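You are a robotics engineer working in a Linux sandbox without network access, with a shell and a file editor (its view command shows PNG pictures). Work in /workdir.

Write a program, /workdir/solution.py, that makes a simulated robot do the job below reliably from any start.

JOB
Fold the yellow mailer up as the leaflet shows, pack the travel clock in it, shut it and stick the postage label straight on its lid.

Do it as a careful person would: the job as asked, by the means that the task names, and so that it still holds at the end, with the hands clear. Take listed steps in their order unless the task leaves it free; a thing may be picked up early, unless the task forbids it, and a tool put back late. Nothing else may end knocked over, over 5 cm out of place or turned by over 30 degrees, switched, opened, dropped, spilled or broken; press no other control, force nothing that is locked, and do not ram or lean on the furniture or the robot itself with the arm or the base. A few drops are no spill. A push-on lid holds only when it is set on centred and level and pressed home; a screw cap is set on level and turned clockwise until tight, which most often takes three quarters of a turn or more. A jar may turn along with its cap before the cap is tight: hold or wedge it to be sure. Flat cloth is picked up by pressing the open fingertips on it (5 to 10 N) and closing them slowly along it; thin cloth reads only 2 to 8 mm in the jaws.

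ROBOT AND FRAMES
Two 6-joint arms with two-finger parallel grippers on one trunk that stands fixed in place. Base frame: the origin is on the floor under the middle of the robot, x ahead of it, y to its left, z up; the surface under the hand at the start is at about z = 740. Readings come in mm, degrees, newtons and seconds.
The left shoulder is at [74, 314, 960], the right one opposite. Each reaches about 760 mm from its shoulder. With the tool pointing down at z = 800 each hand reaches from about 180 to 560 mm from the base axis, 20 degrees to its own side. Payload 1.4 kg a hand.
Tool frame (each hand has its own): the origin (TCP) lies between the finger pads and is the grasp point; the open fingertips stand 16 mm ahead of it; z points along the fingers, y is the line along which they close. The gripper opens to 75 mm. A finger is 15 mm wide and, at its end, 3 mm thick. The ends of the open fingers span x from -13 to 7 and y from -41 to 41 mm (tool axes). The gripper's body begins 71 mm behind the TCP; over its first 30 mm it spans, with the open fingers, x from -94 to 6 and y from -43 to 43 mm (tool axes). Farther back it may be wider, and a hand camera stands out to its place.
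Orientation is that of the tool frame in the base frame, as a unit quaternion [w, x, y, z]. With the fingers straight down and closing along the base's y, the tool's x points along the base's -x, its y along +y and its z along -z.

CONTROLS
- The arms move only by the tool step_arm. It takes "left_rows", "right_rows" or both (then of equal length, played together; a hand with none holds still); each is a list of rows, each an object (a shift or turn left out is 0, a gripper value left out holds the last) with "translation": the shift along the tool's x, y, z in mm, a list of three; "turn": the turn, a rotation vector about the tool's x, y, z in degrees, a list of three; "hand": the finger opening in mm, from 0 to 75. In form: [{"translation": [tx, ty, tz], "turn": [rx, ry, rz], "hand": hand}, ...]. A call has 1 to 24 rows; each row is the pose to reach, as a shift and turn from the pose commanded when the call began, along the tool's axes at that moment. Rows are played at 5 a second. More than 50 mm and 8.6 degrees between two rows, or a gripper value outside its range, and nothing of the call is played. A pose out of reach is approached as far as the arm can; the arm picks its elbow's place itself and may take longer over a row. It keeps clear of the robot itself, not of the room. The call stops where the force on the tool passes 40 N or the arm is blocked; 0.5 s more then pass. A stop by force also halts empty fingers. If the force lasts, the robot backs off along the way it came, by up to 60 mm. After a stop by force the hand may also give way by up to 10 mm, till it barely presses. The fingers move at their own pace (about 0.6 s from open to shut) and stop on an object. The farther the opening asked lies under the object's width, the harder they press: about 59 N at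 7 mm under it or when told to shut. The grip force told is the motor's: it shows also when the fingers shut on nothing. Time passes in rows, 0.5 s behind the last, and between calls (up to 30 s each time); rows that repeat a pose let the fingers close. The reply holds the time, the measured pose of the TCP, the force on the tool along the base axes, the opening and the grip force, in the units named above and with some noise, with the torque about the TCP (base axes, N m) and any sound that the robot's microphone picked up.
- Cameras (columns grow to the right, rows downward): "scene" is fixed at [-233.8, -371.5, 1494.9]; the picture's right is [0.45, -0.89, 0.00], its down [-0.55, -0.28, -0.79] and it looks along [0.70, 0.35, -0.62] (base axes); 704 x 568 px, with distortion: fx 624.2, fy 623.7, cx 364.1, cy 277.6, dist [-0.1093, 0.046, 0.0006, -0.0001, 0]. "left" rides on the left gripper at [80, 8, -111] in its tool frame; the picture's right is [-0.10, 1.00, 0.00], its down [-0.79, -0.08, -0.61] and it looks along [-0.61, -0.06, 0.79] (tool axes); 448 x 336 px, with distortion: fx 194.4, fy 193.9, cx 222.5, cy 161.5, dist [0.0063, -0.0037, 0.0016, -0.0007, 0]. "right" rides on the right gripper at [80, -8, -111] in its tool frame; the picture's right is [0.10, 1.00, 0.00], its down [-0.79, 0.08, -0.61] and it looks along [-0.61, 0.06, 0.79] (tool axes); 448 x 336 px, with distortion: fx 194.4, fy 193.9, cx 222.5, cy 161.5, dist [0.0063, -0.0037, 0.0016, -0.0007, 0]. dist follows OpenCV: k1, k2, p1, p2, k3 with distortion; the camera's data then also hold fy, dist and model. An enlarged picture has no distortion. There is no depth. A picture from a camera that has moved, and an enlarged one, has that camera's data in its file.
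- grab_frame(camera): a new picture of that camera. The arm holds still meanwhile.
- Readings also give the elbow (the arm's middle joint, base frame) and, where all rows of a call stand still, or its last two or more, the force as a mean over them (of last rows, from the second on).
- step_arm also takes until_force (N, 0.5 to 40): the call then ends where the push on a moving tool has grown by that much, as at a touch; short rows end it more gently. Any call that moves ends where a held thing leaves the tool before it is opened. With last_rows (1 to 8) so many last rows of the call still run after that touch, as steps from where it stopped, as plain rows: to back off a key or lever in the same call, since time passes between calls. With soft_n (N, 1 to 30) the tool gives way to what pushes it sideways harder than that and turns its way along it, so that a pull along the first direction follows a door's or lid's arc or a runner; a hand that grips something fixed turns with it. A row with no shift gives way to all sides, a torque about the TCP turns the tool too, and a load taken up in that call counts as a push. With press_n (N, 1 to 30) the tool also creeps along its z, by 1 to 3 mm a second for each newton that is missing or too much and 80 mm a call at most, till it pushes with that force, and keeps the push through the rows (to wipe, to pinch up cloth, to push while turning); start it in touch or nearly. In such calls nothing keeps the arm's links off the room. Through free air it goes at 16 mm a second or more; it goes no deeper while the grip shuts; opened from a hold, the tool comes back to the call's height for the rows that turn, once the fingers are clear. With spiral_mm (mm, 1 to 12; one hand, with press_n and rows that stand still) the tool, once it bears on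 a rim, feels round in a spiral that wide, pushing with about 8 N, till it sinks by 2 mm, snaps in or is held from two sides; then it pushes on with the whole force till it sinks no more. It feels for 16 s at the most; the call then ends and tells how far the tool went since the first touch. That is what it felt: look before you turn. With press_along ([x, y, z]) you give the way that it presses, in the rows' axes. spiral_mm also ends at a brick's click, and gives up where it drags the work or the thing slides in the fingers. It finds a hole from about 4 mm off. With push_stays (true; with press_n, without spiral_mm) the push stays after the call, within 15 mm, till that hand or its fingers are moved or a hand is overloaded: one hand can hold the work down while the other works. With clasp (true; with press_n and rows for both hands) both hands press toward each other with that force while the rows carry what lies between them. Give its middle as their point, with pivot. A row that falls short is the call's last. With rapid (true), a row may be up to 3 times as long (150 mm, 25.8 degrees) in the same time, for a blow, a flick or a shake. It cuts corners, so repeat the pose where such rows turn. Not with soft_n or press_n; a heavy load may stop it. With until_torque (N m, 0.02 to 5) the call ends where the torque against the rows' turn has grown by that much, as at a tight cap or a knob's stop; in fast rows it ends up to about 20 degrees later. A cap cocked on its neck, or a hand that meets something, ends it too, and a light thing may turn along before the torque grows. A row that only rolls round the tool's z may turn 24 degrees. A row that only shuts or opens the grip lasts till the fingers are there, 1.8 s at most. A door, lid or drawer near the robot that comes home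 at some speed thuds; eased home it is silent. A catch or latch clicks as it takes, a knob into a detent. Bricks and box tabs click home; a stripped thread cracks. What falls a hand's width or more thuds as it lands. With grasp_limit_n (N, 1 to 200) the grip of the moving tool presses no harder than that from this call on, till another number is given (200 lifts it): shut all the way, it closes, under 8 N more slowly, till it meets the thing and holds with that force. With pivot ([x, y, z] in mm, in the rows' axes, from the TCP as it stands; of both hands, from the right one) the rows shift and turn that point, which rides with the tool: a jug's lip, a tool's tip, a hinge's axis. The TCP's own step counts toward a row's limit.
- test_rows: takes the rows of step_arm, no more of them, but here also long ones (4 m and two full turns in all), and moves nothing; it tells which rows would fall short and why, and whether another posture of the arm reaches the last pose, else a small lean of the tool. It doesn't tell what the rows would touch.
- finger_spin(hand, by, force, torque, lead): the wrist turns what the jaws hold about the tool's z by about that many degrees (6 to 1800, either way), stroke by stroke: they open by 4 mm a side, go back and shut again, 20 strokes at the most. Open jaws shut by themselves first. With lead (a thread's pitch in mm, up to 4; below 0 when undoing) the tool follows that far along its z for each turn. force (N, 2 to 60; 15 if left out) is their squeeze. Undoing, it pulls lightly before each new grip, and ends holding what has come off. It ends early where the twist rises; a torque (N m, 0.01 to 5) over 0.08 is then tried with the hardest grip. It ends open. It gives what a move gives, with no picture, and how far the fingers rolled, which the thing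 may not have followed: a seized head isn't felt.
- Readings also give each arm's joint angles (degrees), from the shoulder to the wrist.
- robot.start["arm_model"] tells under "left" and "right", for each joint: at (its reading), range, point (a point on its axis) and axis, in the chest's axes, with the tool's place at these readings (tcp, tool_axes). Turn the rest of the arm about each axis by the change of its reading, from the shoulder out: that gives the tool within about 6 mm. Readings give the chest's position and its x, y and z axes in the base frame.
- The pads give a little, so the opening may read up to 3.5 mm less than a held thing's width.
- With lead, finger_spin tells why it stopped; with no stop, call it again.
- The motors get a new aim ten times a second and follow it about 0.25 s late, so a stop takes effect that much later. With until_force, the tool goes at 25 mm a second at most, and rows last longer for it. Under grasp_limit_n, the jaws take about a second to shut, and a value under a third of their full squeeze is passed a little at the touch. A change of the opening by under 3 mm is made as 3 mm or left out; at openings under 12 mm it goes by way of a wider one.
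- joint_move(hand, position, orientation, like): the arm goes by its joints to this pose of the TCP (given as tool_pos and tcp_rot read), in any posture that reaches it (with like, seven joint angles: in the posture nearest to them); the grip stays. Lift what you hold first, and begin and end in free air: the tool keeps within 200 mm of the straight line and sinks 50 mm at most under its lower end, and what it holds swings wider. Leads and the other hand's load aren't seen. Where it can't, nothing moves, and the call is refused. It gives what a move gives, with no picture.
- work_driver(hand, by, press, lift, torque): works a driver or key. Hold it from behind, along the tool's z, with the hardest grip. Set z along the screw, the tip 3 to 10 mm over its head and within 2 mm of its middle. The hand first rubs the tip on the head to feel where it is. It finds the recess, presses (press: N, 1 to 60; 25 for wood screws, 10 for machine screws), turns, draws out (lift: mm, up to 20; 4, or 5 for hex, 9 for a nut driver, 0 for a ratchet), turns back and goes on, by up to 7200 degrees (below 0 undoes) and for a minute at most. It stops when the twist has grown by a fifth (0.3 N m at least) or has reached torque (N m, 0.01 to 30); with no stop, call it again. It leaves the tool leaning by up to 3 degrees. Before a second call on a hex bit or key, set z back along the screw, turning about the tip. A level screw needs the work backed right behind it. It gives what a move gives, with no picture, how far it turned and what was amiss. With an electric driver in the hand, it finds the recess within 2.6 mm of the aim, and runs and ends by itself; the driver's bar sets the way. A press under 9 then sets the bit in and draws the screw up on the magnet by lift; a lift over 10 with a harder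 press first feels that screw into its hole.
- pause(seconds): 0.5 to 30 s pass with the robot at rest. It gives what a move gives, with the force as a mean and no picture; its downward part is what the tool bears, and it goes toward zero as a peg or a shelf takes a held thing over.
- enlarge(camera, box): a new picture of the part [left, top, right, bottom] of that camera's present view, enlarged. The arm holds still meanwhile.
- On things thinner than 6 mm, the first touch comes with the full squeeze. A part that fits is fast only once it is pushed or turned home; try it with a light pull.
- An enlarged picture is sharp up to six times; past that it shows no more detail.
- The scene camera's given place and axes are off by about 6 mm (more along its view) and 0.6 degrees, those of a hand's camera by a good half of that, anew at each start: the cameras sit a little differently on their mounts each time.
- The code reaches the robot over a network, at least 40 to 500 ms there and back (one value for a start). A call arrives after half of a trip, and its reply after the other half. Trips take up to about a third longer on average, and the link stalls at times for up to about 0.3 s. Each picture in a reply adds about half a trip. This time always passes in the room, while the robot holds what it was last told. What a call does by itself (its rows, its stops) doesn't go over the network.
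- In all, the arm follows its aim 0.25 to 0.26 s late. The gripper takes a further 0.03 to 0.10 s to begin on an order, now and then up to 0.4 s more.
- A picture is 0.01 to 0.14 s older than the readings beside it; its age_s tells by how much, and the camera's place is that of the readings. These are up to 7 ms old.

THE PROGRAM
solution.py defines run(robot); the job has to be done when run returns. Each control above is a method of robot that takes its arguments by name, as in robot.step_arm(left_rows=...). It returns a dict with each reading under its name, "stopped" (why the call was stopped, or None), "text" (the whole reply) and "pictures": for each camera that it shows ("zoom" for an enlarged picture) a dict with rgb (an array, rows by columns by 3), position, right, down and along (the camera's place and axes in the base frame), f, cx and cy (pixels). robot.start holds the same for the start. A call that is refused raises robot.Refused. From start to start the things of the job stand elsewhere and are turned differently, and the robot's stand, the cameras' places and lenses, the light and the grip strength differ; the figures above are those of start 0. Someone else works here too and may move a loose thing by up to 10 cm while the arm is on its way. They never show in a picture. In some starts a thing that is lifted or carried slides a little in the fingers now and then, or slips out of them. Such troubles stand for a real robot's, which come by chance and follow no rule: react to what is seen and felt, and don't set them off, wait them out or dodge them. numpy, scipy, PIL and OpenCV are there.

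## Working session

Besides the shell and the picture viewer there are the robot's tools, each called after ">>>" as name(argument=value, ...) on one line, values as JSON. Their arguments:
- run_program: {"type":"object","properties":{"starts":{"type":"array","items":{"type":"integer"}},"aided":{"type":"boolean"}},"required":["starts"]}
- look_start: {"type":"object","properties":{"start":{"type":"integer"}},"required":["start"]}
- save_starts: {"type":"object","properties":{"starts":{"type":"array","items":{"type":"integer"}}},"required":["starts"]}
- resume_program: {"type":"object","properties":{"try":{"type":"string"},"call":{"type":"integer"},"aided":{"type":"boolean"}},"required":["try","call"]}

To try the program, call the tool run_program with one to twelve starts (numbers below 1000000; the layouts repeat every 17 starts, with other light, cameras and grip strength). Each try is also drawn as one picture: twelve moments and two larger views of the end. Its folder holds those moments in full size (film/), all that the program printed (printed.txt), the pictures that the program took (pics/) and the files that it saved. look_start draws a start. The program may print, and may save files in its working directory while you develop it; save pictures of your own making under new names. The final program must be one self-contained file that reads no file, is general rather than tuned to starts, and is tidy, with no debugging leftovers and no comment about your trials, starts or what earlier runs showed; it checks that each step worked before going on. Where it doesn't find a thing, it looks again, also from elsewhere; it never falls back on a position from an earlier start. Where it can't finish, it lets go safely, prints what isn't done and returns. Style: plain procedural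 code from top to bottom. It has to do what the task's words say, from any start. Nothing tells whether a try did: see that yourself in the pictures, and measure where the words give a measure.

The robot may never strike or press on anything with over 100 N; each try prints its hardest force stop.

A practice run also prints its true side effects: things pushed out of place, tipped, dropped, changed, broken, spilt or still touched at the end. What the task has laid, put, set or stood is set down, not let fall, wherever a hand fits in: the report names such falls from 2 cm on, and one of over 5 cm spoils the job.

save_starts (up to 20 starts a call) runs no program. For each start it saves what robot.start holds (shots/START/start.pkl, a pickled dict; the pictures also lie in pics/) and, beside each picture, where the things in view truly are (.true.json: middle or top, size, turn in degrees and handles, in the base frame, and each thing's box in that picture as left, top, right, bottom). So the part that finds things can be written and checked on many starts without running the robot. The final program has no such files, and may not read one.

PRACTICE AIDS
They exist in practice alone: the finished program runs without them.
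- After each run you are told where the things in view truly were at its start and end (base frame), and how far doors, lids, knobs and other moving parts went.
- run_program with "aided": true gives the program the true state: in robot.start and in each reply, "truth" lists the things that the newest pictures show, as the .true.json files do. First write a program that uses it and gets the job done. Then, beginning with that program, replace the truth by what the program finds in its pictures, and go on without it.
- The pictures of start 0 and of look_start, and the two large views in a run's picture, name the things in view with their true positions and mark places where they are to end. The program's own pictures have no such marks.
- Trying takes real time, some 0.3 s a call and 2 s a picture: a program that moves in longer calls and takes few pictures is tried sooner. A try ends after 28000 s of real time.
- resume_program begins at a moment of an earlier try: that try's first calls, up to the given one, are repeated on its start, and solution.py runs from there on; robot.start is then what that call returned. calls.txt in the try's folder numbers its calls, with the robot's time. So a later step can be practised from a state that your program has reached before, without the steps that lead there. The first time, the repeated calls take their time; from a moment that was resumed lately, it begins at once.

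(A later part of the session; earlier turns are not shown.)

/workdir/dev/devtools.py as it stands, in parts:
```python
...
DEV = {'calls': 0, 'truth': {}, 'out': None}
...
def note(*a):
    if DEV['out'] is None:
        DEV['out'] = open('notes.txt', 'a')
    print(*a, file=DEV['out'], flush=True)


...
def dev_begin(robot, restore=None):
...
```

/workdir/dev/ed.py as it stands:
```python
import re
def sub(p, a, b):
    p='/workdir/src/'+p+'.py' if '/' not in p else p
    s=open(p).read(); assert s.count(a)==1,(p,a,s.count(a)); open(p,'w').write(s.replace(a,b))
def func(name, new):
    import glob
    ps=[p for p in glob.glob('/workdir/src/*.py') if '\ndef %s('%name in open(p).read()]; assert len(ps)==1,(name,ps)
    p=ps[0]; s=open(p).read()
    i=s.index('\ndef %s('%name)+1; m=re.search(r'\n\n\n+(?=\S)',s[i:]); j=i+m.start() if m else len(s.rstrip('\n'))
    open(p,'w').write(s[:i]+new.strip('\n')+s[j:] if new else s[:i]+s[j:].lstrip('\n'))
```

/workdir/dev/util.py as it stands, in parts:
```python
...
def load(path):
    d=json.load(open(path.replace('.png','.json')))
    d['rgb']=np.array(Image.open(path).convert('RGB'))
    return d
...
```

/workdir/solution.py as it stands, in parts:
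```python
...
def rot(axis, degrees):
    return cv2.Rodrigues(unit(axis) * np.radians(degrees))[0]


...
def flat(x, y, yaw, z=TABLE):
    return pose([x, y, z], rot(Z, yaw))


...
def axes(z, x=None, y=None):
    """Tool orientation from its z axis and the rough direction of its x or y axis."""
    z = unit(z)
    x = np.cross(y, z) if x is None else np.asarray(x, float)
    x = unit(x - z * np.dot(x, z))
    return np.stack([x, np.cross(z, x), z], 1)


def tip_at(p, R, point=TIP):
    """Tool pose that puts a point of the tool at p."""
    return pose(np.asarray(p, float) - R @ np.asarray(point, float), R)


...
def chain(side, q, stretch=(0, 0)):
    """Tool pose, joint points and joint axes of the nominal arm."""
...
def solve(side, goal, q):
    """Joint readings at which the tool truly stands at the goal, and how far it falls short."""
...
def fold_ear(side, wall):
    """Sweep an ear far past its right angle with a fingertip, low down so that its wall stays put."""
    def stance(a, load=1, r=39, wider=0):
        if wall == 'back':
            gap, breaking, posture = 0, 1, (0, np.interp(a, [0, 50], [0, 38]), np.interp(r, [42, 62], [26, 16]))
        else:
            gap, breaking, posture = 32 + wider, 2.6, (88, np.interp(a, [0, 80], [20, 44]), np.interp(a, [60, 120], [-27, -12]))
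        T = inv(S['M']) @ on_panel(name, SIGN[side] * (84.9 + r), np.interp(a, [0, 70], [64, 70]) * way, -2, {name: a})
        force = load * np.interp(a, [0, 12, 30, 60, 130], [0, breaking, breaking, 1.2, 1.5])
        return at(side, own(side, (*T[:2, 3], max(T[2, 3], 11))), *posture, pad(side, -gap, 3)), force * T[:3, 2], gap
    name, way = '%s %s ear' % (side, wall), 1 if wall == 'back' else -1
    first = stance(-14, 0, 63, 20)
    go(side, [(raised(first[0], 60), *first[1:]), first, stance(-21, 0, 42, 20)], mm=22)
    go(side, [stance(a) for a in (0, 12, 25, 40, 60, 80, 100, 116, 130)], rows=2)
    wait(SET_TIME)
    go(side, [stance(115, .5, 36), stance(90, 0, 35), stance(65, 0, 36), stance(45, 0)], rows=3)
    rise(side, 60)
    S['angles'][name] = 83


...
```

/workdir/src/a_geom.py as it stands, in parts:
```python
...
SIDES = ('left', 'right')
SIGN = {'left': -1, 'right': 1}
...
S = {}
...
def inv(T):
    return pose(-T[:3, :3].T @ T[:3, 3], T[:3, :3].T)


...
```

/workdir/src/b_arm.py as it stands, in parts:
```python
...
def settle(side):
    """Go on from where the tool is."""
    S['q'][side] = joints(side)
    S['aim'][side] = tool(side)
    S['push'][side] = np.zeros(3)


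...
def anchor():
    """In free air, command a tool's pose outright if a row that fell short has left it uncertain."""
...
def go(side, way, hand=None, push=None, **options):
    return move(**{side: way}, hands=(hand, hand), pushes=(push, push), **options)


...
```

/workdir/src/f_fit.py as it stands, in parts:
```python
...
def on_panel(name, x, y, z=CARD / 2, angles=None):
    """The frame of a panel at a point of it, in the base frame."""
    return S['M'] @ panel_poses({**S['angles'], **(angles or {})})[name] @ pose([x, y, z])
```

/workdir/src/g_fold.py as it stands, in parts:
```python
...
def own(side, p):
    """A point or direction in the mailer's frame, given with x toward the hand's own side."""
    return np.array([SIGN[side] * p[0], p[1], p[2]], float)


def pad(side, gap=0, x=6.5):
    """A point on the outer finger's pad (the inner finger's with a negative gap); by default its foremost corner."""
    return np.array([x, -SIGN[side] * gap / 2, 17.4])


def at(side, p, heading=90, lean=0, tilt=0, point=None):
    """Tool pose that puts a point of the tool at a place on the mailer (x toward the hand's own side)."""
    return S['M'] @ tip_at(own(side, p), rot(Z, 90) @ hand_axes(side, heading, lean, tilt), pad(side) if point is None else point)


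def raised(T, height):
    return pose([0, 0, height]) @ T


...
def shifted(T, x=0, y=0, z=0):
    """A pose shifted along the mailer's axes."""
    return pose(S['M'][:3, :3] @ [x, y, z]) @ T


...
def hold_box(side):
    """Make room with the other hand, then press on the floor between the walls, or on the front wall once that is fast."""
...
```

>>> resume_program(try="093_start43", call=202, aided=true)

```text
start 43: the program ran to its end; ended at 386 s after 16 calls; force stops 1, the hardest at 42 N; side effects: lp mailer is still touched; picture: runs/094_start43/film.png
truly, at the start (base frame, mm): yellow mailer middle [428.0, -49.0, 741.0], turned -89.0 degrees; travel clock middle [496.0, 345.0, 752.0], turned 95.0 degrees; yellow mailer inside top [432.0, -49.0, 743.0], turned -89.0 degrees; postage label middle [583.0, -326.0, 815.0], turned -109.0 degrees; letter box lock of flat 8 middle [292.0, -610.0, 990.0], turned to 0.0 degrees (shut 0.0, open 90.0); letter box door of flat 8 middle [392.0, -596.0, 1007.0], turned to 0.0 degrees (shut 0.0, open 88.0); letter flap of flat 8 middle [392.0, -596.0, 1040.0], turned to -0.0 degrees (shut 0.0, open 80.0); yellow mailer left front ear middle [351.0, 56.0, 741.0], turned to -0.0 degrees (shut 90.0, open 0.0); yellow mailer left inner wall middle [424.0, 117.0, 741.0], turned to 0.0 degrees (shut 90.0, open 0.0); yellow mailer left wall top middle [425.0, 91.0, 741.0], turned to -0.0 degrees (shut 90.0, open 0.0); yellow mailer left outer wall middle [425.0, 64.0, 741.0], turned to -0.0 degrees (shut 90.0, open 0.0); yellow mailer front wall middle [353.0, -51.0, 741.0], turned to 0.0 degrees (shut 90.0, open 0.0); yellow mailer left back ear middle [499.0, 60.0, 741.0], turned to 0.0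 degrees (shut 90.0, open 0.0); yellow mailer back wall middle [503.0, -47.0, 741.0], turned to -0.0 degrees (shut 90.0, open 0.0); letter box lock of flat 7 middle [562.0, -610.0, 990.0], turned to 0.0 degrees (shut 0.0, open 90.0); yellow mailer left lid wing middle [576.0, 49.0, 741.0], turned to 0.0 degrees (shut 90.0, open 0.0)
truly, at the end (base frame, mm): yellow mailer middle [400.0, 45.0, 741.0], turned -91.0 degrees; travel clock middle [496.0, 345.0, 752.0], turned 95.0 degrees; yellow mailer inside top [404.0, 45.0, 743.0], turned -91.0 degrees; postage label middle [583.0, -326.0, 815.0], turned -109.0 degrees; yellow mailer left front ear middle [340.0, 154.0, 762.0], turned to -1.4 degrees (shut 90.0, open 0.0); yellow mailer left outer wall middle [402.0, 158.0, 742.0], turned to 0.1 degrees (shut 90.0, open 0.0); yellow mailer right outer wall middle [397.0, -67.0, 742.0], turned to 0.0 degrees (shut 90.0, open 0.0); yellow mailer left wall top middle [402.0, 185.0, 742.0], turned to -0.1 degrees (shut 90.0, open 0.0); yellow mailer front wall middle [338.0, 47.0, 763.0], turned to 64.6 degrees (shut 90.0, open 0.0); yellow mailer right front ear middle [336.0, -60.0, 762.0], turned to -1.4 degrees (shut 90.0, open 0.0); yellow mailer left inner wall middle [403.0, 212.0, 742.0], turned to 0.1 degrees (shut 90.0, open 0.0); yellow mailer back wall middle [456.0, 44.0, 765.0], turned to 79.0 degrees (shut 90.0, open 0.0); yellow mailer right back ear middle [453.0, -63.0, 764.0], turned to -0.9 degrees (shut 90.0, open 0.0); yellow mailer right wall top middle [397.0, -94.0, 742.0], turned to 0.2 degrees (shut 90.0, open 0.0); yellow mailer left back ear middle [458.0, 151.0, 764.0], turned to -0.9 degrees (shut 90.0, open 0.0); yellow mailer right inner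 wall middle [396.0, -121.0, 742.0], turned to 0.0 degrees (shut 90.0, open 0.0)
truly, parts that move: letter box lock of flat 8 turns from 0 (shut) to 90 (open) degrees: 0 at the start, 0 to 0 on the way, 0 at the end; letter box door of flat 8 turns from 0 (shut) to 88 (open) degrees: 0 at the start, 0 to 0 on the way, 0 at the end; letter flap of flat 8 turns from 0 (shut) to 80 (open) degrees: -0 at the start, -0 to -0 on the way, -0 at the end; yellow mailer left front ear turns from 90 (shut) to 0 (open) degrees: -0 at the start, -2.1 to -0 on the way, -1.4 at the end; yellow mailer left inner wall turns from 90 (shut) to 0 (open) degrees: 0 at the start, 0 to 0.1 on the way, 0.1 at the end; yellow mailer left wall top turns from 90 (shut) to 0 (open) degrees: -0 at the start, -0.1 to -0 on the way, -0.1 at the end; yellow mailer left outer wall turns from 90 (shut) to 0 (open) degrees: -0 at the start, -0 to 1.2 on the way, 0.1 at the end; yellow mailer front wall turns from 90 (shut) to 0 (open) degrees: 0 at the start, 0 to 135.1 on the way, 64.6 at the end
```

```bash
cd /workdir && sed 's/  */ /g' runs/094_start43/notes.txt | cut -c1-190; ls runs/094_start43/pics
```

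```text
[-145. -85. 17. -85. 5. -115.] [170. 115. 172. 85. 175. 115.] [-1.19 -0.74 1.12 6.01 0.23 0.31 9.63 1.76 -5.14 -0.16 -1.04 0.11]
#203 t370 L(-159 -24 110) e(1 1 0) f(0 0 1) o75.0 R(114 -42 125) e(0 0 -1) f(0 0 1) o75.0 M 400 45 741 y-91 t0 | lfe=-1 lbe=-1 lw=5 rfe=-1 rbe=-1 rw=1 stops so far: 1, the hardest at 42 N
#204 t373 R(45 -12 10) e(0 0 -1) f(0 0 0) o24.1 | F=65 B=79 L=1 stops so far: 1, the hardest at 42 N
#205 t375 R(50 -14 -1) e(5 -2 -4) f(0 0 -19) o23.9 | stops so far: 1, the hardest at 42 N
#206 t376 L(-148 -26 104) e(2 -1 -1) f(0 0 1) o75.0 | stops so far: 1, the hardest at 42 N
 [-1.1, -0.5, 1.0] [0.01, 0.02, 0.01] [18.6, 7.3, 0.0, 123.2, 26.1, 78.7, -31.3] [379.4, 181.6, 871.3]
#207 t378 L(-150 -50 82) e(0 0 1) f(1 1 -1) o52.1 | stops so far: 1, the hardest at 42 N
 [0.8, -1.3, 0.5] [0.0, 0.01, -0.01] [27.3, -10.3, 0.0, 153.7, -2.1, 84.0, -65.3] [341.3, 180.2, 857.4]
#208 t379 L(-149 -49 53) e(1 1 1) f(1 1 -2) o52.1 | stops so far: 1, the hardest at 42 N
 [-0.2, -0.2, 1.8] [0.03, 0.05, -0.01] [27.4, -2.9, 0.0, 157.4, -13.8, 84.0, -65.2] [342.3, 179.0, 828.2]
#209 t380 L(-149 -50 37) e(0 0 1) f(1 2 -2) o52.1 | stops so far: 1, the hardest at 42 N
 [-0.1, -0.5, 1.8] [0.04, 0.06, -0.02] [27.5, 1.6, 0.0, 159.0, -19.8, 84.0, -65.3] [340.9, 179.2, 812.3]
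#210 t381 L(-149 -51 29) e(0 -1 0) f(0 1 -1) o52.1 | stops so far: 1, the hardest at 42 N
 [0.1, -0.1, 1.3] [0.03, 0.03, 0.03] [27.4, 4.3, 0.0, 159.7, -23.1, 84.0, -65.4] [340.7, 179.6, 803.5]
#211 t382 L(-150 -50 23) e(0 0 1) f(1 2 -3) o52.1 | stops so far: 1, the hardest at 42 N
 [0.2, -0.5, 1.4] [0.05, 0.06, 0.05] [27.4, 6.6, 0.0, 160.1, -25.8, 83.9, -65.5] [341.0, 179.7, 797.3]
#212 t383 L(-145 -52 21) e(-2 -2 -1) f(0 1 -2) o52.1 | stops so far: 1, the hardest at 42 N
 [-0.6, 0.9, 0.4] [-0.01, 0.0, 0.01] [28.3, 7.3, 0.0, 159.9, -26.4, 84.2, -64.4] [339.6, 175.2, 795.7]
#213 t384 L(-139 -50 22) e(0 0 0) f(0 0 -1) o52.1 | stops so far: 1, the hardest at 42 N
 [0.0, 0.7, 0.4] [0.0, 0.04, -0.03] [29.9, 7.8, 0.0, 159.1, -26.4, 85.1, -63.2] [340.3, 167.6, 796.4]
#214 t384 L(-132 -49 23) e(1 1 1) f(0 0 -1) o52.1 | stops so far: 1, the hardest at 42 N
 [0.0, 0.9, 1.0] [-0.04, 0.0, 0.0] [31.6, 8.3, 0.0, 158.2, -26.3, 86.2, -61.9] [340.7, 159.8, 797.1]
#215 t385 L(-126 -49 22) e(1 0 0) f(0 0 0) o52.1 | stops so far: 1, the hardest at 42 N
 [-0.4, 0.2, -0.3] [0.0, 0.0, -0.02] [32.6, 8.8, 0.0, 157.8, -26.4, 86.4, -60.9] [340.1, 154.2, 796.6]
#217 t385 | stops so far: 1, the hardest at 42 N
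238_right.json
238_right.png
253_left.json
253_left.png
254_right.json
254_right.png
255_scene.json
255_scene.png
```

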